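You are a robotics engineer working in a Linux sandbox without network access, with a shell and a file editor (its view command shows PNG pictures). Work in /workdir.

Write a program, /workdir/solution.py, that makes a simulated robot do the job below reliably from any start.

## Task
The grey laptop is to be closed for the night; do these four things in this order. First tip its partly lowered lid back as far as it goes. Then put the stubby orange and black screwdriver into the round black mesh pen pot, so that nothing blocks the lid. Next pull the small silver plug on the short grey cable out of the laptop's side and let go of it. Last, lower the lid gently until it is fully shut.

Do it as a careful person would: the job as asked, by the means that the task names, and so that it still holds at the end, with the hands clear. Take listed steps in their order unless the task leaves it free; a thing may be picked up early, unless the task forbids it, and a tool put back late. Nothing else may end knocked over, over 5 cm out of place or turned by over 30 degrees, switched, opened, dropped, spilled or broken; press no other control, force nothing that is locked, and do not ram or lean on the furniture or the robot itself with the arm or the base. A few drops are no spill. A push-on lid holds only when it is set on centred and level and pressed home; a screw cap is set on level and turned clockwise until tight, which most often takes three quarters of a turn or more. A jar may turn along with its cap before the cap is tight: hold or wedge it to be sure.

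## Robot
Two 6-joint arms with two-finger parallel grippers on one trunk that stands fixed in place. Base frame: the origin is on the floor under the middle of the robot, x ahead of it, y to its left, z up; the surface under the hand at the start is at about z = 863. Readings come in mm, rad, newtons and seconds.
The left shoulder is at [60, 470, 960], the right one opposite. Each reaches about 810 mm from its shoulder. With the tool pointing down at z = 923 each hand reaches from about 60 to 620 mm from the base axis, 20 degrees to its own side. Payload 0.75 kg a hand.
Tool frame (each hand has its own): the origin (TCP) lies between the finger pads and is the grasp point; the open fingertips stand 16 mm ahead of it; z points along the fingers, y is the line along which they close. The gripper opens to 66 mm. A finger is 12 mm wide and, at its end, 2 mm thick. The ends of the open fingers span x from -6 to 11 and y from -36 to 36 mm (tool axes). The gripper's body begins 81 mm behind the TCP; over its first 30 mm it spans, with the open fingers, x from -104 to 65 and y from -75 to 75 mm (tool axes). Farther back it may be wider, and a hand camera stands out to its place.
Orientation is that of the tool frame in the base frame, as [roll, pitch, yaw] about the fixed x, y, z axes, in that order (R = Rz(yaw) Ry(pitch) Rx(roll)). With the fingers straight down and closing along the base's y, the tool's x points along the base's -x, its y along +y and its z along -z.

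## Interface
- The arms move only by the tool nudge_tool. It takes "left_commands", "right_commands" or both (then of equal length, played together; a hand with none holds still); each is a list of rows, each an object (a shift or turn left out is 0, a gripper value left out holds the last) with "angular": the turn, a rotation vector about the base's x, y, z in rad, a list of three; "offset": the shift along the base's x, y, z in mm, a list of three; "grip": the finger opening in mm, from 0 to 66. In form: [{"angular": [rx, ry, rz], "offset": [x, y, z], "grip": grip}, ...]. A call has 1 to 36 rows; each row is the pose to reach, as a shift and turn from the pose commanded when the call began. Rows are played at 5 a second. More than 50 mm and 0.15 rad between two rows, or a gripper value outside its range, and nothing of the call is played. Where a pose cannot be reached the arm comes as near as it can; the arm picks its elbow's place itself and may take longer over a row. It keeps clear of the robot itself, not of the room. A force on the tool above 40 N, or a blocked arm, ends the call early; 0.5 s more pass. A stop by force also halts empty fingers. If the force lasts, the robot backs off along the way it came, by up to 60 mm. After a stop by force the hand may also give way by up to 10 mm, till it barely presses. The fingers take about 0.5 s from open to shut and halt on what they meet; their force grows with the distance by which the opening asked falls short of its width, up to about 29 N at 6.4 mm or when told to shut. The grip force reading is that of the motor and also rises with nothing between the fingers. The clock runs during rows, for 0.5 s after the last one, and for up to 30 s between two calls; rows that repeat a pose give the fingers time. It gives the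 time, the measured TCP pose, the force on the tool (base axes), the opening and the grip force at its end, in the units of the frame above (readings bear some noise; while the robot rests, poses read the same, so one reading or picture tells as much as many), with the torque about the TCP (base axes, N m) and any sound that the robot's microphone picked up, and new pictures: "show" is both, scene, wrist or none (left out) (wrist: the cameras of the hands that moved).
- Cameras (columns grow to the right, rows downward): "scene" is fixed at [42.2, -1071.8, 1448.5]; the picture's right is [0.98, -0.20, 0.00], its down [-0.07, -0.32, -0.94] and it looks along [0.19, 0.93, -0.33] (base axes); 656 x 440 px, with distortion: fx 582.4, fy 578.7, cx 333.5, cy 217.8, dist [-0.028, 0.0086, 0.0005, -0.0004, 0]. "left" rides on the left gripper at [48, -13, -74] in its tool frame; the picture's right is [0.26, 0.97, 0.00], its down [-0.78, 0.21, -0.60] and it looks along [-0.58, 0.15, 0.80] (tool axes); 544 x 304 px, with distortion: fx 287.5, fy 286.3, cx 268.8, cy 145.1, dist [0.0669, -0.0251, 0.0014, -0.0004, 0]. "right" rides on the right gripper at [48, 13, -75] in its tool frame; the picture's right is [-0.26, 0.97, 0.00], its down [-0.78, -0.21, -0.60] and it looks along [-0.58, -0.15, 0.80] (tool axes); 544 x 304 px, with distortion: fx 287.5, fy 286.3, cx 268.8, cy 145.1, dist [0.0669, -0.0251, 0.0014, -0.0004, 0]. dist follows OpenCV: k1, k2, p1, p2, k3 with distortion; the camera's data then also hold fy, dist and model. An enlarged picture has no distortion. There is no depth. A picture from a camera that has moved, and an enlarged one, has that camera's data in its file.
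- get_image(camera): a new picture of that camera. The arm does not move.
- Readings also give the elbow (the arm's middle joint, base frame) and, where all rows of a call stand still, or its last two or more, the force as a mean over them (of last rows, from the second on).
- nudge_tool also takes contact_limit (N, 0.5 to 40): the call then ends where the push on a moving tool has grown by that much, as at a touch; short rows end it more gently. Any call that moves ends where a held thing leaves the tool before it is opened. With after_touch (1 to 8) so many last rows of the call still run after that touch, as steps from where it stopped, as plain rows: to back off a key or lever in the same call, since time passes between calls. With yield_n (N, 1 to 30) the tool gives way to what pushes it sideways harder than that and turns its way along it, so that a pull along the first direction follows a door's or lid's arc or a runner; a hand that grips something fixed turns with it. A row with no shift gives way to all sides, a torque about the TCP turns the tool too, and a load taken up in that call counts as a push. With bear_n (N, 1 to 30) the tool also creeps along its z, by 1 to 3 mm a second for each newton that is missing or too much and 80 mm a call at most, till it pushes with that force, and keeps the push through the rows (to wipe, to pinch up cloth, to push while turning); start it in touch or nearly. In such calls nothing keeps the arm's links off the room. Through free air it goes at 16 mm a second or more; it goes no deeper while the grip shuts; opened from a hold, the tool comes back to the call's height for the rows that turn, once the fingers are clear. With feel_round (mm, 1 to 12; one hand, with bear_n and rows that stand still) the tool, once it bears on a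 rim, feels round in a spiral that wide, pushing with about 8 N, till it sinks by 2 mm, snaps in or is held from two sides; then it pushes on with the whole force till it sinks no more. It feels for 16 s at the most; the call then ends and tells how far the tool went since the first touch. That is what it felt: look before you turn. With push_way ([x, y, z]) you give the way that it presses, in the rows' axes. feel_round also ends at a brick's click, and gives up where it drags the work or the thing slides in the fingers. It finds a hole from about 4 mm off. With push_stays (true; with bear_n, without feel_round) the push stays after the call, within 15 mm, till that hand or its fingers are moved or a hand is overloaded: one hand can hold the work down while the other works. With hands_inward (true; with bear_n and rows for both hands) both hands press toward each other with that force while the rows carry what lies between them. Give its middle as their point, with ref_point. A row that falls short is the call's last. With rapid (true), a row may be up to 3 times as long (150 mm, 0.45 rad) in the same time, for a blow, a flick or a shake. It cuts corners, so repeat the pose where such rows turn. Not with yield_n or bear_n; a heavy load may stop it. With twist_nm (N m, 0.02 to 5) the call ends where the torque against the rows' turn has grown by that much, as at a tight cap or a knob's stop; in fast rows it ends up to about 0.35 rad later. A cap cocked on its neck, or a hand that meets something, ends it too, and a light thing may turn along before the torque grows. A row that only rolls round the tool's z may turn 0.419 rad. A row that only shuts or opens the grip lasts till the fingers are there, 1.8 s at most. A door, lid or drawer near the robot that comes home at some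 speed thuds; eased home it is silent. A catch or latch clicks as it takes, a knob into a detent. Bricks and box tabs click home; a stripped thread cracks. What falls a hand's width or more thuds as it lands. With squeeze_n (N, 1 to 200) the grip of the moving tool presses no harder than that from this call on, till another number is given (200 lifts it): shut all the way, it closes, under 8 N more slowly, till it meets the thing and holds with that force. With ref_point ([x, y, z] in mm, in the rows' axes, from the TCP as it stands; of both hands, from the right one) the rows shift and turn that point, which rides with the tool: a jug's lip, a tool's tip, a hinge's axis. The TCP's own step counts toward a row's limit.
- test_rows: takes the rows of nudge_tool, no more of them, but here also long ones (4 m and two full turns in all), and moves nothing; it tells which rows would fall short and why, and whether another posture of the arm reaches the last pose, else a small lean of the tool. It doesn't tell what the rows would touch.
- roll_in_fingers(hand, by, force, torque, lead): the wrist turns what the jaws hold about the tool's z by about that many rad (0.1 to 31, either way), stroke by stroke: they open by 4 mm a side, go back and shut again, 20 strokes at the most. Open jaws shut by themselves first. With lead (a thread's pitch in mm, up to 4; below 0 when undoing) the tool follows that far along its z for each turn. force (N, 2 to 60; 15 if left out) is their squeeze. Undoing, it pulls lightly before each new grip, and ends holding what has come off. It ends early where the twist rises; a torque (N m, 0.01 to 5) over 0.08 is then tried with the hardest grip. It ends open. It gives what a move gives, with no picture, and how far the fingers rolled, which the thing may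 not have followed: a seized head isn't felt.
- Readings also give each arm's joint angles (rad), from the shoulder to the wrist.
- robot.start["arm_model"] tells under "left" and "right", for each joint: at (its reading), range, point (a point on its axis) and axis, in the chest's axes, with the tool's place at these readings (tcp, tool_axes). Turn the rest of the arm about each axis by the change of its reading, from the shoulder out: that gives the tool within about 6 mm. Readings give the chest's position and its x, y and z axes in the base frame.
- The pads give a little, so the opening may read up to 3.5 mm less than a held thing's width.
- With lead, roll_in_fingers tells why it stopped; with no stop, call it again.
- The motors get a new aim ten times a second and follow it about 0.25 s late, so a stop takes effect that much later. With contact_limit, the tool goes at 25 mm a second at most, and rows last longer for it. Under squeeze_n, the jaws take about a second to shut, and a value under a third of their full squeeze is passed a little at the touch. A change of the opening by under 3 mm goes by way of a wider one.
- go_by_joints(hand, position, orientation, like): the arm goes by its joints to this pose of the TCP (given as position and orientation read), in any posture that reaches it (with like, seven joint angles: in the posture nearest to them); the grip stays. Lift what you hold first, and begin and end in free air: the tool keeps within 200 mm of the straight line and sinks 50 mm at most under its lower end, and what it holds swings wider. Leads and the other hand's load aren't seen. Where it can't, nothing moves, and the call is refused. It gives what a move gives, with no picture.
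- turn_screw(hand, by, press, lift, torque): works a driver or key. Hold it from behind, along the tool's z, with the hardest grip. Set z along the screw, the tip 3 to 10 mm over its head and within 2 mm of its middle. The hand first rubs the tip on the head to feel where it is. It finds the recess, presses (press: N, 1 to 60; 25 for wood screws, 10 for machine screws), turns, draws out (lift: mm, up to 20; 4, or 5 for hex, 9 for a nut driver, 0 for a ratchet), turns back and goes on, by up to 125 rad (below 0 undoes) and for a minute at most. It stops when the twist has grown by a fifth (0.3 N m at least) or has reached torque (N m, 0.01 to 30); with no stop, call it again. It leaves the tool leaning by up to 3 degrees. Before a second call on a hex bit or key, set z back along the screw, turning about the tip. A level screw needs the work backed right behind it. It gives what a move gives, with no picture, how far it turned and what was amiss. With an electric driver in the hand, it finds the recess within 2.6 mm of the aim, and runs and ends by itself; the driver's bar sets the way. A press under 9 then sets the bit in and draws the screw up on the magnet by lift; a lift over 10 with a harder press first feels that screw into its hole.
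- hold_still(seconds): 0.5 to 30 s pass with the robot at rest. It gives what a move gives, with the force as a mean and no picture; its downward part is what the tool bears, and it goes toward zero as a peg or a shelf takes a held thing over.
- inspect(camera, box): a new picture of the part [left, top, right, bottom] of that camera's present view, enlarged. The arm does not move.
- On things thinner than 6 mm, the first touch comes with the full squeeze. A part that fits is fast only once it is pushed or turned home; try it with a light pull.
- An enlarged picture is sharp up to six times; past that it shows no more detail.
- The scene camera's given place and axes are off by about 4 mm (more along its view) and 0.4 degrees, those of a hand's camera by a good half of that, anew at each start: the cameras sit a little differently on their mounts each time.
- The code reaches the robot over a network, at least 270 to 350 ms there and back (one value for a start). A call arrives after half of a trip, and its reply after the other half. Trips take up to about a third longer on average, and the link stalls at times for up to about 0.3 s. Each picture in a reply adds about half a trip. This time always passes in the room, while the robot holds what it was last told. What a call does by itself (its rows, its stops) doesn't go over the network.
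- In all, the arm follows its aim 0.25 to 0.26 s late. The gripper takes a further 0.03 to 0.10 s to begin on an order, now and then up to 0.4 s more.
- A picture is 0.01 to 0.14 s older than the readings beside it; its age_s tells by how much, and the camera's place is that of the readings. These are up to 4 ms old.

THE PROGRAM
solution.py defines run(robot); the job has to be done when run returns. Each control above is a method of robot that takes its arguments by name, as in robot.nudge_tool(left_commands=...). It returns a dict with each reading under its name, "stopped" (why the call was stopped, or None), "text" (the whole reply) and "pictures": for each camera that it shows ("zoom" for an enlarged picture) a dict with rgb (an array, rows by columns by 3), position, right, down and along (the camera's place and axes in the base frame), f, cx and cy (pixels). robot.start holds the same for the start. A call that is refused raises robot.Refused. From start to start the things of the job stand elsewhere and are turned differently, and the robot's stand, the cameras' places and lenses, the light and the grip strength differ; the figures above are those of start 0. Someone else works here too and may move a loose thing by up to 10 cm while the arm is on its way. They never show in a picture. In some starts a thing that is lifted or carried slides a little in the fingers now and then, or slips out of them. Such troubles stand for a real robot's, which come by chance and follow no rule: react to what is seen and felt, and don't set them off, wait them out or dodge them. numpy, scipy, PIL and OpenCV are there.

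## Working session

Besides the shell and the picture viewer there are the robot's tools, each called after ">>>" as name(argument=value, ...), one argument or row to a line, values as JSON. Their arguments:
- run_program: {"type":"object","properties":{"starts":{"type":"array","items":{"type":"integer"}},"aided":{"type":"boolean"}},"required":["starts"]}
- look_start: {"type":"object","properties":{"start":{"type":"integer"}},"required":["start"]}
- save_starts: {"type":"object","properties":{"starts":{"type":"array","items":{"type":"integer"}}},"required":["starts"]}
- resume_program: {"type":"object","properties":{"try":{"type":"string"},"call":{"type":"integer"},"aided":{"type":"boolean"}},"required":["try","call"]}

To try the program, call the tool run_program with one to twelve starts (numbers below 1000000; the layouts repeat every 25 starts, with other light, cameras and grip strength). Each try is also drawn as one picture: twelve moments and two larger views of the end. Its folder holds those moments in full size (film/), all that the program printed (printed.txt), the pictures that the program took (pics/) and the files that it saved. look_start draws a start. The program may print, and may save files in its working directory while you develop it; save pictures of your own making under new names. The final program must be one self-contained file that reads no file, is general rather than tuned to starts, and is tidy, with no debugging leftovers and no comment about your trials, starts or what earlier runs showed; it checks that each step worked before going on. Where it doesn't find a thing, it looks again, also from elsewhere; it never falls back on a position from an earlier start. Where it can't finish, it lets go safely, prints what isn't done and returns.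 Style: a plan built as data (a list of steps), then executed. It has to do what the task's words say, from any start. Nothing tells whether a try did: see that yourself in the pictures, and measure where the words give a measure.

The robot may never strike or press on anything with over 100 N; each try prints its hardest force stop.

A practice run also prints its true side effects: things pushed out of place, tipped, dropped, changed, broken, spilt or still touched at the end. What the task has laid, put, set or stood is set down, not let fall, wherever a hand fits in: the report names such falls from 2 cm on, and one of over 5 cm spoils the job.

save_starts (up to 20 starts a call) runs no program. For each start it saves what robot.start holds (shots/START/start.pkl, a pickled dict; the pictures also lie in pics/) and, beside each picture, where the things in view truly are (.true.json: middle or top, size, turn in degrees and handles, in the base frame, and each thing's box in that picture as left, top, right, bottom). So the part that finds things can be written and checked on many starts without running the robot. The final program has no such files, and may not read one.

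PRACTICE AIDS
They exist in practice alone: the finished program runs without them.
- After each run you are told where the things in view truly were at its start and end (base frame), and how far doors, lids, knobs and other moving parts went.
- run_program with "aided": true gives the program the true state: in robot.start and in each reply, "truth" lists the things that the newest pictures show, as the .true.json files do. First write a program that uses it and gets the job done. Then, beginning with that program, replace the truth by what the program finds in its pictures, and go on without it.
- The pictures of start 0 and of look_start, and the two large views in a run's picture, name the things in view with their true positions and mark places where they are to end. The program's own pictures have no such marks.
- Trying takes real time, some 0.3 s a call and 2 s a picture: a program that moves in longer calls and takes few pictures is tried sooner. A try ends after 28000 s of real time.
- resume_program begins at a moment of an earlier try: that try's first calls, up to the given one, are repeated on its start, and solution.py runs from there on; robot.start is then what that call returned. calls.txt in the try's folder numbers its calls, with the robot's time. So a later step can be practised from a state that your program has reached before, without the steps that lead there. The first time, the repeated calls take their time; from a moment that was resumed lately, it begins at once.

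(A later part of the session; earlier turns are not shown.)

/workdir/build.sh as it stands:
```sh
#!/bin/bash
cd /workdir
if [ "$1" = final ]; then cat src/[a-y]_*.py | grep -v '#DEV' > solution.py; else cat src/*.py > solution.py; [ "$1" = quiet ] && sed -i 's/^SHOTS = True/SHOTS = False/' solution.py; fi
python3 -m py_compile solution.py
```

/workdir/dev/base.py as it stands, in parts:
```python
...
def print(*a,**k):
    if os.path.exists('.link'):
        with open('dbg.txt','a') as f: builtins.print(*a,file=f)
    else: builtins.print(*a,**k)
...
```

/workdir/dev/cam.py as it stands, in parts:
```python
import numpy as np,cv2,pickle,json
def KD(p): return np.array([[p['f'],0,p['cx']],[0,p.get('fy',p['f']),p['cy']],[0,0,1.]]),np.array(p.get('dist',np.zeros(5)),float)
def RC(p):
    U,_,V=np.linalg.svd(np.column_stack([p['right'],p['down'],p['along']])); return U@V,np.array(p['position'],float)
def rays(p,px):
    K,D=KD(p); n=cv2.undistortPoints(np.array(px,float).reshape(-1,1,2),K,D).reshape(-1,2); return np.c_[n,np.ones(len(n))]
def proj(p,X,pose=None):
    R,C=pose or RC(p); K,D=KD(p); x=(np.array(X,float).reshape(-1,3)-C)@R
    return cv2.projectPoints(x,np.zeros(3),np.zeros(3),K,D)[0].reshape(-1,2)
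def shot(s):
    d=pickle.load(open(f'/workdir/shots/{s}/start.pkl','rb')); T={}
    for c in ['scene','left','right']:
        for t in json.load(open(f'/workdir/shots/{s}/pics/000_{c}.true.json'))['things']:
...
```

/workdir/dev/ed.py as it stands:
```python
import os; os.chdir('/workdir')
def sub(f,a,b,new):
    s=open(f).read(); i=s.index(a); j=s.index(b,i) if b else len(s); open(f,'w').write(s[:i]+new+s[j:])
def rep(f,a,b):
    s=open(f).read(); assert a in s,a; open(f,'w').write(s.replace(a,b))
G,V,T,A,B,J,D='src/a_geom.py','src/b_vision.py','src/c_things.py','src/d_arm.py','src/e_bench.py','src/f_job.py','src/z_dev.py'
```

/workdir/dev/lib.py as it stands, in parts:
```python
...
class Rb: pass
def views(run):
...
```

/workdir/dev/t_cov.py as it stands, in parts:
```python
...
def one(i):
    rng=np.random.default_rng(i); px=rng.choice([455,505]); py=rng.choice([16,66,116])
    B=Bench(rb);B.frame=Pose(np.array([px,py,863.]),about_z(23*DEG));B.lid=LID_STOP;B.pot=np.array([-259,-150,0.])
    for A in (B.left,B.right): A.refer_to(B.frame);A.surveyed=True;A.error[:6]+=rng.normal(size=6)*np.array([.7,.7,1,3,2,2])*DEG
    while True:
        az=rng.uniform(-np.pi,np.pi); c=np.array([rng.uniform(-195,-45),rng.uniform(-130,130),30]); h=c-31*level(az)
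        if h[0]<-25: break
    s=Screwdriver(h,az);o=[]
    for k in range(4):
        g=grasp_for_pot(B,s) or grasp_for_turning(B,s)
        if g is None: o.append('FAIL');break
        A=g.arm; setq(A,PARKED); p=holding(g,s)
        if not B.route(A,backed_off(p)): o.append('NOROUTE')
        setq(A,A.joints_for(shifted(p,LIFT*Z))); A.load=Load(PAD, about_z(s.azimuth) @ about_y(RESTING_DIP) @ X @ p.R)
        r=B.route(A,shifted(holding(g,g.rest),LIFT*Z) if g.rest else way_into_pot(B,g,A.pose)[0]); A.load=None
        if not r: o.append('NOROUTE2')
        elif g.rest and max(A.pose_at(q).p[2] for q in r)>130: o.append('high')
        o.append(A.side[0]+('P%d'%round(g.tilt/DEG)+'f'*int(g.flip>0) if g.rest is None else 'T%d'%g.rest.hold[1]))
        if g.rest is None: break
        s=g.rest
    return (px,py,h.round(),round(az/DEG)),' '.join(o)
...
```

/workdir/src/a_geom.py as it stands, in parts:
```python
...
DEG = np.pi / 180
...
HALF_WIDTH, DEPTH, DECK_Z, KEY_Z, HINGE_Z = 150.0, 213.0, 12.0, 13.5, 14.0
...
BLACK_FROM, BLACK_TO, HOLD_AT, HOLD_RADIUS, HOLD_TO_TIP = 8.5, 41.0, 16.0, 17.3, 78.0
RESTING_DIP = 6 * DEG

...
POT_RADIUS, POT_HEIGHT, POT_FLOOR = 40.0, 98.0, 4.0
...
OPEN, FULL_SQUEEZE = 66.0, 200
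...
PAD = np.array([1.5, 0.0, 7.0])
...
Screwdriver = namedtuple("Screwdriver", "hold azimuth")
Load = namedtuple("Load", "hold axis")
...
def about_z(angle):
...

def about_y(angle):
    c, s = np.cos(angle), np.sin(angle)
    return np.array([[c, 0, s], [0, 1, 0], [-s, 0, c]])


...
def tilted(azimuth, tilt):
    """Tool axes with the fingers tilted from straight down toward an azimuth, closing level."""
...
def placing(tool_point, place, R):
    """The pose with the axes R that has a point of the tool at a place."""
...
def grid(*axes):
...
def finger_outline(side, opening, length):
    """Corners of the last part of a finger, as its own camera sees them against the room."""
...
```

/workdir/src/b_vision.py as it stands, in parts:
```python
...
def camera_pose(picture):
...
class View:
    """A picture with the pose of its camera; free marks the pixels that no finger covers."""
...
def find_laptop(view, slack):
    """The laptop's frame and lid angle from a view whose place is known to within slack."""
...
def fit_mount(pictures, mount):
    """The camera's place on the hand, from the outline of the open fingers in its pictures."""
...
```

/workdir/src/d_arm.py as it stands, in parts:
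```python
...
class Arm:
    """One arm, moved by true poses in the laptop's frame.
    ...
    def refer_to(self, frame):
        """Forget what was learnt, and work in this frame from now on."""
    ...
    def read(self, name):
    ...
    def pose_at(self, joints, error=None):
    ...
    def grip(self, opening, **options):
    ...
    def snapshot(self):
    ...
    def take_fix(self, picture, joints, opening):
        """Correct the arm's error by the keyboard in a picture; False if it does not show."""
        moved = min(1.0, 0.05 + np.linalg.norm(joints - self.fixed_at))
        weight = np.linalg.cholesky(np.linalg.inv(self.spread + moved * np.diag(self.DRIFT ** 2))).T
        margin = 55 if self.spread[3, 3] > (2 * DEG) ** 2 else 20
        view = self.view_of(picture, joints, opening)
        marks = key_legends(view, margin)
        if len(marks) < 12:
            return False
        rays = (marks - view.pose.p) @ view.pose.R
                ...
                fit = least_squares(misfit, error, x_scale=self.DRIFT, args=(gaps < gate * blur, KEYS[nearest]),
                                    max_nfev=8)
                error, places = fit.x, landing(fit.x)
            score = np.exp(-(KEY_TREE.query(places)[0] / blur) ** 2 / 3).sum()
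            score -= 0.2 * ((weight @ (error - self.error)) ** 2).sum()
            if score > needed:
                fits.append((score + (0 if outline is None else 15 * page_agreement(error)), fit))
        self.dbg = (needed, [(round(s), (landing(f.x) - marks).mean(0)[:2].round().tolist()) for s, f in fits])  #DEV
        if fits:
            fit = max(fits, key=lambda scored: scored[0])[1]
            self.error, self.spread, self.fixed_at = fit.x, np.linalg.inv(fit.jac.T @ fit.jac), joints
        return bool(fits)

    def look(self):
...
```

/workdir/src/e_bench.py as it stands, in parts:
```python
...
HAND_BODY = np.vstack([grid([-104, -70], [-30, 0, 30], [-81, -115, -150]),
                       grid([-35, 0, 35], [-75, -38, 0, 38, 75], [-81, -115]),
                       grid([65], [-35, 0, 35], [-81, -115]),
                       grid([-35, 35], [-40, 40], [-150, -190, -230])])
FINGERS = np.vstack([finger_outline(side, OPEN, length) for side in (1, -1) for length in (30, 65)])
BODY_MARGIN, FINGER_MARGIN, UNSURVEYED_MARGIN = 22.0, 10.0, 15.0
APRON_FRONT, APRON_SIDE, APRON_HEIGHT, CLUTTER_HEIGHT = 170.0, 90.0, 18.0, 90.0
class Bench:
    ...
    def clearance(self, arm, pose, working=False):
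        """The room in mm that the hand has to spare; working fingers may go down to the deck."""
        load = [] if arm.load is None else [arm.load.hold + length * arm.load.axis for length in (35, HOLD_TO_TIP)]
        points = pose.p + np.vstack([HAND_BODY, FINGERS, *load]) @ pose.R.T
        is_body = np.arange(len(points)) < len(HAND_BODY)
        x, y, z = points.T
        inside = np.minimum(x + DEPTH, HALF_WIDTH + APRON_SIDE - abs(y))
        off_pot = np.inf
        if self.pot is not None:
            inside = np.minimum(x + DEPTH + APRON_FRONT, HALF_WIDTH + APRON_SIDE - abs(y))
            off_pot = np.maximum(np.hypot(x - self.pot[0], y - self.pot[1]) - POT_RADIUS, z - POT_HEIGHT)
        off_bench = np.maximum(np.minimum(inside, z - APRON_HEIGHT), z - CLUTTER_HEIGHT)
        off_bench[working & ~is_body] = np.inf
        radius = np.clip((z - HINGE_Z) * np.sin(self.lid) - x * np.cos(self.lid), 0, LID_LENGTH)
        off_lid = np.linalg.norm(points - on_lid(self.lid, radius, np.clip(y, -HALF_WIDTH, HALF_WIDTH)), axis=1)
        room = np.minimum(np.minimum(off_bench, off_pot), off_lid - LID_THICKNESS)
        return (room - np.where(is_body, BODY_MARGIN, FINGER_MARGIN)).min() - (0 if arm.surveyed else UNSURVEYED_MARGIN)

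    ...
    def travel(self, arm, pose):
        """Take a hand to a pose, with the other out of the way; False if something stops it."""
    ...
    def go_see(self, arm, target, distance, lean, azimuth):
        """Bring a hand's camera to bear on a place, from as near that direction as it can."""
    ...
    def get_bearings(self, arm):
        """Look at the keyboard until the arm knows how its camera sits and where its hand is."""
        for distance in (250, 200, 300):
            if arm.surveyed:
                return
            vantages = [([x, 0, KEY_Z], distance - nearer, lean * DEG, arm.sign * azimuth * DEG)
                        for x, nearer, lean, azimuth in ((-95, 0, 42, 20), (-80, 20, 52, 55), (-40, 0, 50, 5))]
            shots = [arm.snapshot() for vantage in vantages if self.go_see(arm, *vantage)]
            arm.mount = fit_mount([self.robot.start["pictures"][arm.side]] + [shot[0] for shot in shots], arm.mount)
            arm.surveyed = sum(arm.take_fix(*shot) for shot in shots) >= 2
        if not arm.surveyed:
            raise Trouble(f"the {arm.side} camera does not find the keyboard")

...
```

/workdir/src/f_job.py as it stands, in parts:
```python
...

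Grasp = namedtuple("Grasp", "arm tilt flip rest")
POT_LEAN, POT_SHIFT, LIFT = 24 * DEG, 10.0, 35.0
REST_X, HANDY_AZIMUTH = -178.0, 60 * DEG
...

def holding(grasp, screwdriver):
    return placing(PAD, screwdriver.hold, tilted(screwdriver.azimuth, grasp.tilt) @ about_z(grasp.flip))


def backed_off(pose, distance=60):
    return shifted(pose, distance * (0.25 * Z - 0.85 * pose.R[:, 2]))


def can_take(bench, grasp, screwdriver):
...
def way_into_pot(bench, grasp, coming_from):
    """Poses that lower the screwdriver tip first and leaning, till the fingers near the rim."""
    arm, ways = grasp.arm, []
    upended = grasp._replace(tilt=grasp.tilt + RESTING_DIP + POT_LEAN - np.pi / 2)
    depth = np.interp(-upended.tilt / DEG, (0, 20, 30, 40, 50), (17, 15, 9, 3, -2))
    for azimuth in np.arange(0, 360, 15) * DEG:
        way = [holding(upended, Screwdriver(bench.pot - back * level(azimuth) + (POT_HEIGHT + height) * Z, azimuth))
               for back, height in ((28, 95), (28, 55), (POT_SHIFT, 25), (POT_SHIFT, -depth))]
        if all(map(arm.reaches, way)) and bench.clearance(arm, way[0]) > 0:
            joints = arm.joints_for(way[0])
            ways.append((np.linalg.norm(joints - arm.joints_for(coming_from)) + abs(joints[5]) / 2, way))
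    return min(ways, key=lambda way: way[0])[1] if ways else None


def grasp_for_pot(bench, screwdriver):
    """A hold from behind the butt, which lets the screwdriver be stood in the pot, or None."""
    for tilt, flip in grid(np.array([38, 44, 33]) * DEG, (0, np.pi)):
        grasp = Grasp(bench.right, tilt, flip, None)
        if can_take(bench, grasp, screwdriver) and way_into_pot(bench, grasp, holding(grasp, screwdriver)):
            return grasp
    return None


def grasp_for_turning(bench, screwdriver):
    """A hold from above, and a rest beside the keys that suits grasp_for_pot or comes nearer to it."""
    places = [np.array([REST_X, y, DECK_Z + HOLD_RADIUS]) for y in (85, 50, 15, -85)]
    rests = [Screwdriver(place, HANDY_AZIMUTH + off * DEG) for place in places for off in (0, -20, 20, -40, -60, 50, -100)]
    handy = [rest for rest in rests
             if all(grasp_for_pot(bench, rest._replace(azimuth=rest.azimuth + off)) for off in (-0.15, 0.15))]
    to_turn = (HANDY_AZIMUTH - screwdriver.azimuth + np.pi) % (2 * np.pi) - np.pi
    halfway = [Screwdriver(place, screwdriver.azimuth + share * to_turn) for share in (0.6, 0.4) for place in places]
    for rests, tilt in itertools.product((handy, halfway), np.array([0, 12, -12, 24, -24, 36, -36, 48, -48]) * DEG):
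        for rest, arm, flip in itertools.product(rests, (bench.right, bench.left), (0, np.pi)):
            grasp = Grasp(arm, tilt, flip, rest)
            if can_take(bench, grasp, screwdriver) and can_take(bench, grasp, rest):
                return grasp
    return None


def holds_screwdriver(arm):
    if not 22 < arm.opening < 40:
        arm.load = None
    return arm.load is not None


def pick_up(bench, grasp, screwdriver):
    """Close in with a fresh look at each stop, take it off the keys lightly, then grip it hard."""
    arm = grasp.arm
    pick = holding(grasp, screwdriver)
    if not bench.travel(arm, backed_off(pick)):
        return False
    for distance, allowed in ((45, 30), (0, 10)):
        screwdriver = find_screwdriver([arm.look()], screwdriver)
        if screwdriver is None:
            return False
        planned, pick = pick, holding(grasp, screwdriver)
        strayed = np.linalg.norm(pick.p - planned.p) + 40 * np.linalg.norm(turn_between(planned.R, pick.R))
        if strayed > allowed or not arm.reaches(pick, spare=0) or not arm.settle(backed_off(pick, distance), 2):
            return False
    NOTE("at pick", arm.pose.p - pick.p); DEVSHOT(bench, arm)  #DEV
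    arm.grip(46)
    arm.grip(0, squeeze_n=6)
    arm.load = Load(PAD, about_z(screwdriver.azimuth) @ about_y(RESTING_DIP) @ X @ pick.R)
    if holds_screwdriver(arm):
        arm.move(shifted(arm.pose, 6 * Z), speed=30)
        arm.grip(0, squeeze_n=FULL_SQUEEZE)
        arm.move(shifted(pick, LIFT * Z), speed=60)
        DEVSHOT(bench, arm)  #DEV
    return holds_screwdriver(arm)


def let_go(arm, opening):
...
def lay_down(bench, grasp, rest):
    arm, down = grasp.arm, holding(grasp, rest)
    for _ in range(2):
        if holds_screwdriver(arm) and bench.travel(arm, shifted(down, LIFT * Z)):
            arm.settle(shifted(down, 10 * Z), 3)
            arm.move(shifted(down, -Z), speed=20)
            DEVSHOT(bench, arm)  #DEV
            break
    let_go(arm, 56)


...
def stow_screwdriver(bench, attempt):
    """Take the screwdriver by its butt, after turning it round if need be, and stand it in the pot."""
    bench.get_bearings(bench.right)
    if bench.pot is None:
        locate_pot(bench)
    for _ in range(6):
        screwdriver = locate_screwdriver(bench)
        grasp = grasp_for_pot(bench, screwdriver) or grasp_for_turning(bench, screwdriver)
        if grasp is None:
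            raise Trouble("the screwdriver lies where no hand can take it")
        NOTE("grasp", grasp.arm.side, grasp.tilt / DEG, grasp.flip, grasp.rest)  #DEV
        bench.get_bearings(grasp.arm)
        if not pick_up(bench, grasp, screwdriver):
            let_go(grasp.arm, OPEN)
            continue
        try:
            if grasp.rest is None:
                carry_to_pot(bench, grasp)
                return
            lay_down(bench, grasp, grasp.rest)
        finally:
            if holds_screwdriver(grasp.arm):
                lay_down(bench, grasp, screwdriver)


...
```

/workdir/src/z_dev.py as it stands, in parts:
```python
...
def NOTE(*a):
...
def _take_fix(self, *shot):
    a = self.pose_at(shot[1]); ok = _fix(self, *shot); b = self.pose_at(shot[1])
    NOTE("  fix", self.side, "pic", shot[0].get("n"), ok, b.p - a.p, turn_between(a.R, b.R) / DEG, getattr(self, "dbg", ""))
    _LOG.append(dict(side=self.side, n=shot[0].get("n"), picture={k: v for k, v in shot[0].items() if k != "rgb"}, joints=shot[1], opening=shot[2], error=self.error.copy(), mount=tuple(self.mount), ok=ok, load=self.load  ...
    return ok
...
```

```bash
cd /workdir && python3 - <<'E'
exec(open('/workdir/dev/ed.py').read())
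rep(G,'''def about_y(angle):''','''def about_x(angle):
    c, s = np.cos(angle), np.sin(angle)
    return np.array([[1, 0, 0], [0, c, -s], [0, s, c]])


def about_y(angle):''')
rep(G,'RESTING_DIP = 6 * DEG','RESTING_DIP, HANDLE_GAP = 6 * DEG, 49.0')
rep(B,'''FINGERS = np.vstack([finger_outline(side, OPEN, length) for side in (1, -1) for length in (30, 65)])
''','''FINGERS = {opening: np.vstack([finger_outline(side, opening, length) for side, length in grid((1, -1), (30, 65))])
           for opening in (OPEN, HANDLE_GAP)}
''')
rep(B,'np.vstack([HAND_BODY, FINGERS, *load])','np.vstack([HAND_BODY, FINGERS[HANDLE_GAP if working or load else OPEN], *load])')
rep(B,'''        return (room - np.where(is_body, BODY_MARGIN, FINGER_MARGIN)).min() - (0 if arm.surveyed else UNSURVEYED_MARGIN)''',
'''        margins = np.where(is_body, BODY_MARGIN, FINGER_MARGIN)
        if working:
            return (room - margins / 2).min()
        return (room - margins).min() - (0 if arm.surveyed else UNSURVEYED_MARGIN)''')
rep(J,'"arm tilt flip rest")','"arm tilt flip roll rest", defaults=(0.0, None))')
sub(J,'def holding(','def backed_off','''def contact(grasp):
    """Where the handle is to lie between the fingers; a rolled hand has to stay higher."""
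    return PAD + 12 * abs(grasp.roll) * Z


def holding(grasp, screwdriver, rolled=True):
    roll = about_x(grasp.roll if rolled else 0)
    R = about_z(screwdriver.azimuth) @ roll @ tilted(0, grasp.tilt) @ about_z(grasp.flip)
    return placing(contact(grasp), screwdriver.hold, R)


''')
rep(J,'(POT_HEIGHT + height) * Z, azimuth))','(POT_HEIGHT + height) * Z, azimuth), rolled=False)')
rep(J,'arm, down = grasp.arm, holding(grasp, rest)','arm, down = grasp.arm, holding(grasp, rest, rolled=rest is not grasp.rest)')
rep(J,'arm.load = Load(PAD,','arm.load = Load(contact(grasp),')
rep(J,'''    arm.grip(46)
''','')
rep(J,'''    for distance, allowed in ((45, 30), (0, 10)):''','''    for distance, allowed in ((45, 30), (0, 10)):''')
rep(J,'''    if not bench.travel(arm, backed_off(pick)):
        return False
''','''    arm.grip(HANDLE_GAP)
    if not bench.travel(arm, backed_off(pick)):
        return False
''')
rep(J,'let_go(arm, 56)','let_go(arm, HANDLE_GAP)')
rep(J,'let_go(grasp.arm, OPEN)','let_go(grasp.arm, HANDLE_GAP)')
sub(J,'def grasp_for_pot','def holds_screwdriver','''def grasp_for_pot(bench, screwdriver):
    """A hold from behind the butt, which lets the screwdriver be stood in the pot, or None."""
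    for tilt, flip in grid(np.array([38, 44, 33]) * DEG, (0, np.pi)):
        grasp = Grasp(bench.right, tilt, flip)
        if can_take(bench, grasp, screwdriver) and way_into_pot(bench, grasp, holding(grasp, screwdriver)):
            return grasp
    return None


def grasp_for_turning(bench, screwdriver):
    """A hold and a rest in front of the keys that lead to grasp_for_pot in the fewest moves."""
    rests = [Screwdriver(np.array([REST_X, y, DECK_Z + HOLD_RADIUS]), HANDY_AZIMUTH + off * DEG)
             for y, off in grid((85, 50, 15, -40, -85), sorted(range(-160, 181, 20), key=abs))]
    grasps = [Grasp(arm, tilt * DEG, flip) for tilt, flip in grid(sorted(range(-60, 61, 12), key=abs), (0, np.pi))
              for arm in (bench.right, bench.left)]
    serves = np.array([[can_take(bench, grasp, rest) for rest in rests] for grasp in grasps])
    goals = np.array([all(grasp_for_pot(bench, rest._replace(azimuth=rest.azimuth + off)) for off in (-0.15, 0.15))
                      for rest in rests])
    for rolls in ((0,), (8, -8, 15, -15)):
        useful = serves & goals
        for _ in range(3):
            for roll, (grasp, rest) in itertools.product(rolls, np.argwhere(useful)):
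                grasp = grasps[grasp]._replace(roll=roll * DEG, rest=rests[rest])
                if can_take(bench, grasp, screwdriver):
                    return grasp
            useful = serves & serves[useful.any(1)].any(0)
    return None


''')
rep('dev/t_cov.py',"holding(g,g.rest),LIFT","holding(g,g.rest,False),LIFT")
rep('dev/t_cov.py',"'T%d'%g.rest.hold[1]","'T%d'%g.rest.hold[1]+'r'*int(g.roll!=0)")
E
OMP_NUM_THREADS=1 python3 dev/t_cov.py 400
```

```text
[('lT85 rP38', 159), ('rP38', 111), ('rT85 rP38', 41), ('rT50 rP38', 23), ('rT15 rP38', 22), ('rT-40 rP38', 18), ('rP33', 11), ('rP44', 4), ('rT15 lT85 rP38', 3), ('rP38f', 2), ('rT-85 rP38', 2), ('high rT-40 rP38', 1), ('lT85r rP38', 1), ('rT15r rP38', 1), ('rT85 lT85 rP38', 1)] 171.68053793907166
```

```bash
cd /workdir && ./build.sh && cat > dev/t_fix.py <<'E'
exec(open('/workdir/dev/lib.py').read())
for run in sys.argv[1:]:
    V=views(run); rb=Rb(); rb.start=shot(int(run.split('start')[1])%25)[0]
    p=rb.start['pictures']['scene']; fr=find_laptop(View(p,camera_pose(p)),8)[0]
    arms={s:Arm(rb,s) for s in ('left','right')}
    for A in arms.values(): A.refer_to(fr)
    t=time.time()
    for n,v in V.items():
        A=arms[v.d['side']]; A.mount=v.arm.mount; a=A.pose_at(v.d['joints']); ok=A.take_fix(v.picture,v.d['joints'],v.d['opening'])
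        print(n,ok,(A.pose_at(v.d['joints']).p-a.p).round(1),A.dbg)
    print(time.time()-t)
E
python3 dev/t_fix.py 008_start0 | sed 's/\.0//g' | cut -c1-190
python3 - <<'E'
exec(open('/workdir/dev/lib.py').read())
print([s for s in range(25) if find_laptop(View(shot(s)[0]['pictures']['scene'],camera_pose(shot(s)[0]['pictures']['scene'])),8) is None])
E
```

```text
4 True [-13.1  -7.1   0.6] (16.8, [(57, [-10, -18]), (47, [-10, 1]), (42, [-10, 20]), (35, [-10, 39]), (48, [-10, -38]), (42, [-10, -57])])
6 True [ 0.6  0.5 -0.6] (1799999999999998, [(55, [-0, 2]), (55, [-0, 2]), (41, [-0, 21])])
9 True [ 0.4 -1.1 -0.2] (16.2, [(48, [0, -1]), (48, [0, -1]), (27, [0, -20])])
24 True [-0.6  1.3 -0.5] (11.4, [(40, [-1, 3]), (40, [-1, 3])])
26 True [-0.6 -0.6  0.1] (11.4, [(43, [-1, -1]), (43, [-1, -1])])
30 True [ -5.6 -13.9  -3.2] (11.7, [(51, [-21, -22]), (47, [-21, -3]), (45, [-21, -41]), (40, [-21, 16]), (31, [-21, 35]), (29, [-38, -32])])
33 True [0.8 1.  0.3] (17.7, [(61, [1, 4]), (61, [1, 4]), (39, [1, -16])])
36 True [ 0.9 -0.7  0.7] (13.799999999999999, [(49, [2, -1]), (49, [2, -1]), (31, [2, 18])])
38 True [-1.3  0.7 -0.6] (10.799999999999999, [(42, [-3, 0]), (42, [-3, 0]), (28, [-3, 19])])
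41 True [-0.1  0.1  0.7] (20.4, [(69, [1, -0]), (69, [1, -0]), (47, [0, 19])])
44 True [0.2 0.5 0.5] (18.3, [(63, [1, 1]), (63, [1, 1]), (37, [1, 20])])
46 True [ 0.4 -0.4 -0.3] (16.2, [(58, [-0, -0]), (58, [-0, -0]), (43, [-0, 19])])
51 True [2.8 0.3 0.2] (10, [(18, [3, 0]), (18, [3, 0])])
58 True [ 0.1 -0.2  0.5] (10, [(17, [-0, -1]), (17, [-0, -1]), (17, [-0, -1])])
83 True [ 0.2 -0.4  0.1] (18.9, [(71, [0, -0]), (71, [0, -0]), (47, [0, -19])])
86 True [-0.8  0.5  0.6] (18, [(67, [-0, 1]), (49, [-0, 20]), (67, [-0, 1])])
88 True [ 0.2 -0.3 -0.4] (15.6, [(59, [-1, -1]), (59, [-1, -1]), (34, [-1, -20])])
94 True [0.4 0.  0.1] (14.7, [(58, [1, 0]), (58, [1, 0])])
120 True [-0.8  0.2 -0.2] (18, [(51, [-1, -1]), (51, [-1, -1]), (31, [-1, 18])])
123 True [ 0.3 -1.2 -1. ] (21, [(78, [-1, -4]), (78, [-1, -4]), (55, [-1, 15])])
128 True [ 0.6 -0.9 -0.2] (14.7, [(45, [1, -2]), (45, [1, -2])])
134 True [-0.3 -0.1 -0.3] (12.299999999999999, [(37, [-1, -1]), (37, [-1, -1])])
152 True [ 0.1  0.5 -0. ] (20.7, [(77, [0, 1]), (77, [0, 1])])
155 True [-1.5  0.6 -0.8] (14.1, [(55, [-3, 2]), (55, [-3, 2])])
158 True [-0.3 -0.1  0.8] (13.2, [(52, [0, -1]), (26, [0, 19]), (52, [0, -1])])
199 False [0. 0. 0.] (13.2, [(52, [0, -1]), (26, [0, 19]), (52, [0, -1])])
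201 False [0. 0. 0.] (13.2, [(52, [0, -1]), (26, [0, 19]), (52, [0, -1])])
3146894454956055
[]
```

```bash
cd /workdir && python3 - <<'E'
exec(open('/workdir/dev/ed.py').read())
rep(A,'''        if fits:
            fit = max(fits, key=lambda scored: scored[0])[1]
            self.error, self.spread, self.fixed_at = fit.x, np.linalg.inv(fit.jac.T @ fit.jac), joints
        return bool(fits)
''','''        score, fit = max(fits, key=lambda scored: scored[0], default=(0, None))
        if score:
            self.error, self.spread, self.fixed_at = fit.x, np.linalg.inv(fit.jac.T @ fit.jac), joints
        return score

    def take_first_fixes(self, shots):
        """Keys look alike, so start from each picture in turn and keep what suits them all best."""
        self.mount = fit_mount([self.robot.start["pictures"][self.side]] + [shot[0] for shot in shots], self.mount)
        before, outcomes = (self.error, self.spread, self.fixed_at), []
        for first in range(len(shots)):
            self.error, self.spread, self.fixed_at = before
            scores = [self.take_fix(*shot) for shot in shots[first:] + shots[:first]]
            if np.count_nonzero(scores) >= 2:
                outcomes.append((sum(scores), self.error, self.spread, self.fixed_at))
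        _, self.error, self.spread, self.fixed_at = max(outcomes, key=lambda outcome: outcome[0], default=(0, *before))
        self.surveyed = bool(outcomes)
        NOTE("first fixes", self.side, [round(o[0]) for o in outcomes], self.error[:6] / DEG, self.mount.p)  #DEV
''')
rep(A,'''in a picture; False if it does not show."""''','''in a picture; gives the fit's score, or 0."""''')
sub(B,'            shots = [arm.snapshot() for vantage in vantages','        if not arm.surveyed:','''            arm.take_first_fixes([arm.snapshot() for vantage in vantages if self.go_see(arm, *vantage)])
''')
rep(D,'shot[0].get("n"), ok,','shot[0].get("n"), bool(ok),')
E
./build.sh
```

```text
(no output)
```

>>> run_program(
  starts=[2,4,12,17],
)

```text
start 2: the program ran to its end; ended at 206 s after 114 calls; force stops 0; side effects: none; picture: runs/010_start2/film.png
truly, at the start (base frame, mm): laptop lid middle [425.0, 103.0, 975.0], turned to 70.0 degrees (shut 0.0, open 130.0); stubby screwdriver middle [318.0, 59.0, 892.0], turned 49.0 degrees; pen pot top [275.0, -123.0, 867.0], turned -90.0 degrees; ring mint middle [443.0, -404.0, 990.0], turned -90.0 degrees; cardboard shuttle plate middle [465.0, -435.0, 990.0], turned to -0.0 degrees (shut -60.0, open 110.0); cardboard mint feeder middle [478.0, -456.0, 985.0], turned -90.0 degrees; yellow sensor jumper wire middle [383.0, -320.0, 954.0]; orange sensor jumper wire middle [392.0, -323.0, 947.0]; brown servo wire middle [369.0, -506.0, 896.0]; red servo wire middle [369.0, -509.0, 896.0]; yellow servo wire middle [370.0, -512.0, 895.0]; violet sensor jumper wire middle [401.0, -315.0, 944.0]; grey sensor jumper wire middle [409.0, -318.0, 943.0]; teal link wire middle [341.0, -331.0, 909.0];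 teal servo jumper wire middle [337.0, -401.0, 882.0]; blue servo jumper wire middle [331.0, -406.0, 878.0]
truly, at the end (base frame, mm): laptop lid middle [361.0, 75.0, 880.0], turned to -0.0 degrees (shut 0.0, open 130.0); stubby screwdriver middle [281.0, -121.0, 906.0], turned 26.0 degrees; pen pot top [275.0, -123.0, 867.0], turned -90.0 degrees; silver adapter plug middle [495.0, -79.0, 867.0], turned 21.0 degrees; ring mint middle [443.0, -404.0, 990.0], turned -90.0 degrees; yellow sensor jumper wire middle [383.0, -320.0, 954.0]; orange sensor jumper wire middle [392.0, -323.0, 947.0]; cardboard shuttle plate middle [465.0, -435.0, 990.0], turned to -0.0 degrees (shut -60.0, open 110.0); orange link wire middle [306.0, -292.0, 924.0]; cardboard mint feeder middle [478.0, -456.0, 985.0], turned -90.0 degrees; purple link wire middle [293.0, -286.0, 922.0]; violet sensor jumper wire middle [401.0, -315.0, 944.0]; tall yellow link wire middle [322.0, -279.0, 924.0]; teal link wire middle [341.0, -331.0, 909.0]; grey sensor jumper wire middle [409.0, -318.0, 943.0]; long blue link wire middle [351.0, -285.0, 924.0]
truly, parts that move: laptop lid turns from 0 (shut) to 130 (open) degrees: 70 at the start, -0 to 130 on the way, -0 at the end; cardboard shuttle plate turns from -60 (shut) to 110 (open) degrees: -0 at the start, -0 to -0 on the way, -0 at the end; space key slides from 0 (shut) to 1 (open) mm: -0 at the start, -0 to -0 on the way, -0 at the end; menu key slides from 0 (shut) to 1 (open) mm: -0 at the start, -0 to -0 on the way, -0 at the end; v key slides from 0 (shut) to 1 (open) mm: -0 at the start, -0 to -0 on the way, -0 at the end; b key slides from 0 (shut) to 1 (open) mm: -0 at the start, -0 to -0 on the way, -0 at the end; c key slides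 from 0 (shut) to 1 (open) mm: -0 at the start, -0 to -0 on the way, -0 at the end; n key slides from 0 (shut) to 1 (open) mm: -0 at the start, -0 to -0 on the way, -0 at the end

start 4: the program ran to its end; ended at 209 s after 111 calls; force stops 0; side effects: none; picture: runs/010_start4/film.png
truly, at the start (base frame, mm): laptop lid middle [425.0, 53.0, 975.0], turned to 70.0 degrees (shut 0.0, open 130.0); stubby screwdriver middle [275.0, 63.0, 892.0], turned 81.0 degrees; pen pot top [275.0, -173.0, 867.0], turned -90.0 degrees; silver adapter plug middle [480.0, -103.0, 870.0], turned 23.0 degrees; pen pot middle [275.0, -173.0, 912.0], turned -90.0 degrees; rear white controller jumper wire middle [322.0, -292.0, 933.0]; brown header bridge wire middle [270.0, -237.0, 899.0]; grey ground jumper wire middle [337.0, -286.0, 931.0]; front white controller jumper wire middle [321.0, -296.0, 925.0]; red supply jumper wire middle [326.0, -300.0, 926.0]; front blue controller jumper wire middle [332.0, -301.0, 927.0]; green controller jumper wire middle [345.0, -283.0, 919.0]; violet controller jumper wire middle [353.0, -274.0, 916.0]; orange signal jumper wire middle [338.0, -294.0, 922.0]; orange hook clip jumper wire middle [272.0, -266.0, 899.0]; brown controller jumper wire middle [350.0, -285.0, 917.0]
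truly, at the end (base frame, mm): laptop lid middle [360.0, 26.0, 880.0], turned to -0.0 degrees (shut 0.0, open 130.0); stubby screwdriver middle [276.0, -167.0, 906.0], turned 61.0 degrees; pen pot top [275.0, -173.0, 867.0], turned -90.0 degrees; silver adapter plug middle [492.0, -127.0, 867.0], turned 22.0 degrees; yellow sensor jumper wire middle [383.0, -370.0, 954.0]; ring mint middle [443.0, -454.0, 990.0], turned -90.0 degrees; orange sensor jumper wire middle [392.0, -373.0, 947.0]; orange link wire middle [306.0, -342.0, 924.0]; purple link wire middle [293.0, -336.0, 922.0]; violet sensor jumper wire middle [401.0, -365.0, 944.0]; tall yellow link wire middle [322.0, -329.0, 924.0]; grey sensor jumper wire middle [409.0, -368.0, 943.0]; long blue link wire middle [351.0, -335.0, 924.0]; rear white controller jumper wire middle [322.0, -292.0, 933.0]; teal link wire middle [341.0, -381.0, 909.0]; cardboard shuttle plate middle [465.0, -485.0, 990.0], turned to -0.0 degrees (shut -60.0, open 110.0)
truly, parts that move: laptop lid turns from 0 (shut) to 130 (open) degrees: 70 at the start, -0 to 130 on the way, -0 at the end; cardboard shuttle plate turns from -60 (shut) to 110 (open) degrees: -0 at the start, -0 to -0 on the way, -0 at the end; menu key slides from 0 (shut) to 1 (open) mm: -0 at the start, -0 to -0 on the way, -0 at the end; left alt key slides from 0 (shut) to 1 (open) mm: -0 at the start, -0 to -0 on the way, -0 at the end; left ctrl key slides from 0 (shut) to 1 (open) mm: -0 at the start, -0 to -0 on the way, -0 at the end; x key slides from 0 (shut) to 1 (open) mm: -0 at the start, -0 to -0 on the way, -0 at the end; z key slides from 0 (shut) to 1 (open) mm: -0 at the start, -0 to -0 on the way, -0 at the end; c key slides from 0 (shut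) to 1 (open) mm: -0 at the start, -0 to -0 on the way, -0 at the end

start 12: the program ran to its end; ended at 257 s after 138 calls; force stops 0; side effects: none; picture: runs/010_start12/film.png
truly, at the start (base frame, mm): laptop lid middle [475.0, 3.0, 975.0], turned to 70.0 degrees (shut 0.0, open 130.0); stubby screwdriver middle [445.0, -24.0, 893.0], turned -164.0 degrees; pen pot top [325.0, -223.0, 867.0], turned -90.0 degrees; silver adapter plug middle [530.0, -153.0, 870.0], turned 23.0 degrees; pen pot middle [325.0, -223.0, 912.0], turned -90.0 degrees; brown header bridge wire middle [320.0, -287.0, 899.0]; right alt key middle [420.0, -75.0, 876.0], slid to -0.0 (shut 0.0, open 1.0); space key middle [397.0, -20.0, 876.0], slid to -0.0 (shut 0.0, open 1.0); right ctrl key middle [429.0, -94.0, 876.0], slid to -0.0 (shut 0.0, open 1.0); orange hook clip jumper wire middle [322.0, -316.0, 899.0]; rear white controller jumper wire middle [372.0, -342.0, 933.0]; left arrow key middle [436.0, -112.0, 876.0], slid to -0.0 (shut 0.0, open 1.0); grey ground jumper wire middle [387.0, -336.0, 931.0]; red hook clip middle [301.0, -281.0, 874.0], turned -97.0 degrees; m key middle [428.0, -48.0, 876.0], slid to -0.0 (shut 0.0, open 1.0); n key middle [420.0, -31.0, 876.0], slid to -0.0 (shut 0.0, open 1.0)
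truly, at the end (base frame, mm): laptop lid middle [410.0, -25.0, 880.0], turned to -0.0 degrees (shut 0.0, open 130.0); stubby screwdriver middle [330.0, -220.0, 906.0], turned 41.0 degrees; pen pot top [325.0, -223.0, 867.0], turned -90.0 degrees; silver adapter plug middle [544.0, -177.0, 867.0], turned 21.0 degrees; purple link wire middle [343.0, -386.0, 922.0]; orange link wire middle [355.0, -392.0, 924.0]; rear white controller jumper wire middle [372.0, -342.0, 933.0]; tall yellow link wire middle [372.0, -379.0, 924.0]; yellow sensor jumper wire middle [433.0, -420.0, 954.0]; red supply jumper wire middle [376.0, -350.0, 926.0]; front white controller jumper wire middle [371.0, -346.0, 925.0]; front blue controller jumper wire middle [382.0, -351.0, 927.0]; grey ground jumper wire middle [387.0, -336.0, 931.0]; teal controller jumper wire middle [373.0, -356.0, 920.0]; long blue link wire middle [401.0, -385.0, 924.0]; lilac link wire middle [378.0, -361.0, 916.0]
truly, parts that move: laptop lid turns from 0 (shut) to 130 (open) degrees: 70 at the start, -0 to 130 on the way, -0 at the end; right alt key slides from 0 (shut) to 1 (open) mm: -0 at the start, -0 to -0 on the way, -0 at the end; space key slides from 0 (shut) to 1 (open) mm: -0 at the start, -0 to -0 on the way, -0 at the end; right ctrl key slides from 0 (shut) to 1 (open) mm: -0 at the start, -0 to -0 on the way, -0 at the end; left arrow key slides from 0 (shut) to 1 (open) mm: -0 at the start, -0 to -0 on the way, -0 at the end; m key slides from 0 (shut) to 1 (open) mm: -0 at the start, -0 to -0 on the way, -0 at the end; n key slides from 0 (shut) to 1 (open) mm: -0 at the start, -0 to -0 on the way, -0 at the end; left ctrl key slides from 0 (shut) to 1 (open) mm: -0 at the start, -0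 to -0 on the way, -0 at the end

start 17: the program ran to its end; ended at 263 s after 142 calls; force stops 0; side effects: none; picture: runs/010_start17/film.png
truly, at the start (base frame, mm): laptop lid middle [425.0, 53.0, 975.0], turned to 70.0 degrees (shut 0.0, open 130.0); stubby screwdriver middle [391.0, -44.0, 893.0], turned -167.0 degrees; pen pot top [275.0, -173.0, 867.0], turned -90.0 degrees; silver adapter plug middle [480.0, -103.0, 870.0], turned 23.0 degrees; pen pot middle [275.0, -173.0, 912.0], turned -90.0 degrees; rear white controller jumper wire middle [322.0, -292.0, 933.0]; grey ground jumper wire middle [337.0, -286.0, 931.0]; brown header bridge wire middle [270.0, -237.0, 899.0]; front white controller jumper wire middle [321.0, -296.0, 925.0]; red supply jumper wire middle [326.0, -300.0, 926.0]; front blue controller jumper wire middle [332.0, -301.0, 927.0]; orange hook clip jumper wire middle [272.0, -266.0, 899.0]; fn key middle [300.0, 139.0, 876.0], slid to -0.0 (shut 0.0, open 1.0); left ctrl key middle [307.0, 122.0, 876.0], slid to -0.0 (shut 0.0, open 1.0); orange signal jumper wire middle [338.0, -294.0, 922.0]; green controller jumper wire middle [344.0, -283.0, 919.0]
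truly, at the end (base frame, mm): laptop lid middle [360.0, 25.0, 880.0], turned to -0.0 degrees (shut 0.0, open 130.0); stubby screwdriver middle [279.0, -168.0, 906.0], turned 52.0 degrees; pen pot top [275.0, -173.0, 867.0], turned -89.0 degrees; silver adapter plug middle [492.0, -128.0, 867.0], turned 21.0 degrees; yellow sensor jumper wire middle [383.0, -370.0, 954.0]; orange link wire middle [305.0, -342.0, 924.0]; orange sensor jumper wire middle [392.0, -373.0, 947.0]; ring mint middle [443.0, -455.0, 990.0], turned -90.0 degrees; purple link wire middle [293.0, -336.0, 922.0]; tall yellow link wire middle [322.0, -329.0, 924.0]; violet sensor jumper wire middle [401.0, -365.0, 944.0]; rear white controller jumper wire middle [322.0, -292.0, 933.0]; long blue link wire middle [351.0, -335.0, 924.0]; grey sensor jumper wire middle [409.0, -368.0, 943.0]; red supply jumper wire middle [326.0, -300.0, 926.0]; front blue controller jumper wire middle [332.0, -301.0, 927.0]
truly, parts that move: laptop lid turns from 0 (shut) to 130 (open) degrees: 70 at the start, -0 to 130 on the way, -0 at the end; fn key slides from 0 (shut) to 1 (open) mm: -0 at the start, -0 to -0 on the way, -0 at the end; left ctrl key slides from 0 (shut) to 1 (open) mm: -0 at the start, -0 to -0 on the way, -0 at the end; space key slides from 0 (shut) to 1 (open) mm: -0 at the start, -0 to -0 on the way, -0 at the end; menu key slides from 0 (shut) to 1 (open) mm: -0 at the start, -0 to -0 on the way, -0 at the end; v key slides from 0 (shut) to 1 (open) mm: -0 at the start, -0 to -0 on the way, -0 at the end; b key slides from 0 (shut) to 1 (open) mm: -0 at the start, -0 to -0 on the way, -0 at the end; c key slides from 0 (shut) to 1 (open) mm: -0 at the start, -0 to -0 on the way,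 -0 at the end
```

```bash
cd /workdir && cat > dev/dig.py <<'E'
import sys,re,glob,numpy as np
num=lambda s:[float(x) for x in re.findall(r'-?\d+\.?\d*(?:e-?\d+)?',s)]
for d in sorted(sum([glob.glob(f'/workdir/runs/{a}*') for a in sys.argv[1:]],[])):
    o=[d.split('/')[-1]]
    for l in open(d+'/dbg.txt'):
        l=l.strip(); n=num(l)
        if l.startswith('STEP'): o.append('\n  '+l.split()[1].upper()+l[-1])
        elif l.startswith('laptop'): o.append('lap'+str([round(x) for x in n]))
        elif l.startswith('first'): o.append(l.split()[2][0]+l[l.index('['):l.index(']')+1].replace(' ',''))
        elif l.startswith('lid fit'): o.append('lid%.1f(%.2f)'%(n[0],n[1]-n[2]))
        elif l.startswith('pot'): o.append('pot(%d,%d %.2f/%.2f)'%(n[0],n[1],n[3],n[-1]))
        elif l.startswith('screwdriver'): o.append('sd-None' if 'None' in l else 'sd(%d,%d,%d° %.2f)'%(n[0],n[1],np.degrees(n[3]),n[4]))
        elif l.startswith('grasp'): o.append('GRASP '+l.split()[1][0]+'%d'%n[0]+'f'*(n[1]>0)+('' if 'None' in l else '>y%d,%d°'%(n[3],np.degrees(n[5]))))
        elif l.startswith('plug'): o.append('plug-None' if 'None' in l else 'pl(%.0f,%.0f %.1f)'%(n[0],n[1],n[4]))
        elif l.startswith(('pushed','at pick','in pot','at plug','pulled','home','orange','real','inhand')): o.append(''.join(re.findall('^[a-z ]+',l)).replace(' ','')+str([round(x,1) for x in n[:3 if l[:2]=='at' else 5]]).replace(' ',''))
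        elif 'ODD' in l:
            if "['heard: pop']" not in l: o.append('**'+l.split()[0]+l[l.index('ODD')+3:][:150]+'**')
        elif l.startswith('fix'):
            if 'False' in l: o.append('nofix')
            elif np.linalg.norm(n[1:4])>5 and any(x.startswith(l.split()[1][0]+'[') for x in o): o.append('JUMP%d:%.0f'%(n[0],np.linalg.norm(n[1:4])))
        elif 'Trouble:' in l: o.append('!!'+l)
    print(*o)
E
python3 dev/dig.py 010
```

```text
010_start12 
  TIP0 lap[508, 20, 863, 23, 70] l[] l[] JUMP5:10 JUMP7:10 JUMP10:9 l[188,187,188] pushed[-2.8,-1.4,0.8] lid130.5(0.24) lid130.5(0.22) 
  PUT0 r[176,175,175] pot(-260,-150 0.44/0.23) sd(-39,-17,170° 0.87) GRASP r-24>y50,119° sd(-40,-17,172° 0.87) sd(-41,-17,172° 0.88) atpick[0.6,1.4,0.3] sd(-178,47,116° 0.83) GRASP r38 sd(-178,46,119° 0.91) nofix sd(-178,46,117° 0.84) atpick[0.8,-0.8,-1.6] pot(-261,-148 0.42/0.15) pot(-258,-149 0.20/0.00) nofix pot(-258,-148 0.27/0.00) nofix pot(-259,-147 0.28/0.00) inpot[-0.7,1.0,-3.0] pot(-261,-149 0.39/0.17) orangeinpot[676.9] 
  PULL0 pl(-44,-161 1.1) pl(-44,-162 1.2) pl(-43,-161 1.3) atplug[0.6,0.2,-0.1] pulled[1.0,-28.6,-0.6,9.7] pl(-42,-190 0.7) 
  SHUT0 lid130.8(0.26) lid130.5(0.24) home[-186.4,18.3] nofix real[389.3,9.5]
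010_start17 
  TIP0 lap[464, 64, 863, 22, 71] l[152,152,152] pushed[-3.3,-1.9,2.0] lid130.5(0.24) lid130.5(0.22) 
  PUT0 r[169,172,171] pot(-261,-149 0.45/0.19) sd(-71,-83,165° 0.84) GRASP r-12>y15,119° sd(-71,-81,169° 0.90) sd(-71,-81,167° 0.91) atpick[1.5,-0.4,-1.0] sd(-179,16,117° 0.83) GRASP r38 sd(-180,15,122° 0.88) sd(-180,16,118° 0.86) atpick[-1.6,-0.6,-1.0] pot(-261,-147 0.40/0.16) pot(-258,-149 0.24/0.00) nofix pot(-259,-148 0.28/0.00) nofix pot(-260,-147 0.28/0.00) inpot[0.3,0.9,-1.0] pot(-260,-149 0.38/0.16) orangeinpot[675.4] 
  PULL0 pl(-43,-162 1.1) pl(-44,-162 1.3) pl(-43,-162 1.3) atplug[0.0,1.2,0.8] pulled[-0.2,-27.4,-1.2,9.9] pl(-41,-189 0.7) 
  SHUT0 lid130.5(0.24) lid130.5(0.23) home[-187.7,18.0] nofix real[387.6,9.2]
010_start2 
  TIP0 lap[456, 107, 863, 22, 70] l[172,172,172] pushed[-2.2,-2.2,-0.3] lid130.5(0.22) lid130.2(0.24) 
  PUT0 r[190,190,190] pot(-261,-149 0.46/0.17) sd(-177,-12,25° 0.86) GRASP r33 sd(-178,-13,23° 0.94) sd(-178,-12,24° 0.94) atpick[0.6,-0.9,-0.7] nofix pot(-260,-148 0.42/0.14) nofix pot(-259,-152 0.19/0.00) nofix pot(-259,-150 0.22/0.00) nofix pot(-260,-150 0.25/0.00) inpot[2.0,-1.1,-2.1] pot(-259,-149 0.39/0.17) orangeinpot[586.2] 
  PULL0 pl(-44,-161 1.1) pl(-43,-162 1.2) pl(-43,-162 1.2) atplug[1.8,-1.6,-1.8] pulled[1.6,-33.5,-0.5,9.9] pl(-42,-194 0.6) 
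  SHUT0 lid130.5(0.24) lid130.0(0.22) home[-188.4,18.1] nofix real[311.2,7.0]
010_start4 
  TIP0 lap[453, 70, 863, 22, 71] l[183,183,183] pushed[-2.0,-2.8,1.1] lid130.5(0.21) lid130.5(0.23) 
  PUT0 nofix nofix r[183,179] pot(-260,-149 0.48/0.19) sd(-184,40,58° 0.89) GRASP r38 sd(-184,42,57° 0.94) sd(-183,41,55° 0.96) atpick[0.9,0.6,-1.2] pot(-260,-149 0.40/0.15) pot(-257,-150 0.23/0.00) nofix pot(-258,-148 0.28/0.00) nofix pot(-260,-147 0.29/0.00) inpot[-1.1,0.3,-2.5] pot(-259,-150 0.42/0.17) orangeinpot[621.5] 
  PULL0 pl(-43,-161 1.1) pl(-43,-161 1.2) pl(-43,-162 1.2) atplug[-0.8,0.4,0.7] pulled[-0.2,-28.1,-1.0,9.9] pl(-42,-189 0.7) 
  SHUT0 lid130.5(0.24) lid130.5(0.24) home[-188.0,18.0] nofix real[309.6,7.0]
```

```bash
cd /workdir && sed -n 1,12p runs/010_start12/dbg.txt | cut -c1-170; python3 dev/mont.py 4 0.6 $(for s in 2 4 12 17; do grep -A2 '^in pot' runs/010_start$s/dbg.txt | awk -v s=$s '/^  pic/{print "runs/010_start"s"/pics/"$2".png"}'; done) $(for s in 12 17; do grep -m1 -A2 '^at pick' runs/010_start$s/dbg.txt | awk -v s=$s '/^  pic/{print "runs/010_start"s"/pics/"$2".png"}'; done)
```

```text
STEP tip the lid back 0
  pic 001_scene
laptop (array([508.37,  20.23, 863.  ]), 22.567881826961756, 70.46871977872236)
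first fixes left [] [22.57  0.    0.    0.    0.    0.  ] [ 47.17 -14.22 -77.05]
first fixes left [] [22.57  0.    0.    0.    0.    0.  ] [ 47.17 -14.22 -77.05]
   #2 3.8 r 11 [-377.4 -301.8  307.6] w 66.1 F [8.1, 3.8, 9.8] 
   #3 8.1 l 17 [-202.7  105.   156. ] w 66.1 F [-1.7, 4.8, 3.0] 
   #5 10.7 l 3 [-170.9  105.   142.9] w 66.1 F [6.6, -16.6, 2.3] 
   #7 14.3 l 8 [-187.2   36.2  158.9] w 66.1 F [-7.6, 25.2, -8.1] 
  fix left pic 005_left True [ 6.22  6.72 -4.63] [0.66 0.14 0.14] (19.2, [(57, [-1.0, -4.0]), (70, [-1.0, 15.0]), (57, [-1.0, -4.0]), (55, [-1.0, 34.0]), (48, [-1.0, -23.
  fix left pic 007_left True [ 0.2  -0.48  0.29] [0.01 0.05 0.08] (18.599999999999998, [(59, [0.0, -1.0]), (59, [0.0, -1.0])])
  fix left pic 010_left True [-1.42 -0.19 -0.4 ] [-0.06 -0.05 -0.16] (18.3, [(59, [-2.0, -1.0]), (59, [-2.0, -1.0]), (39, [-2.0, -20.0])])
```

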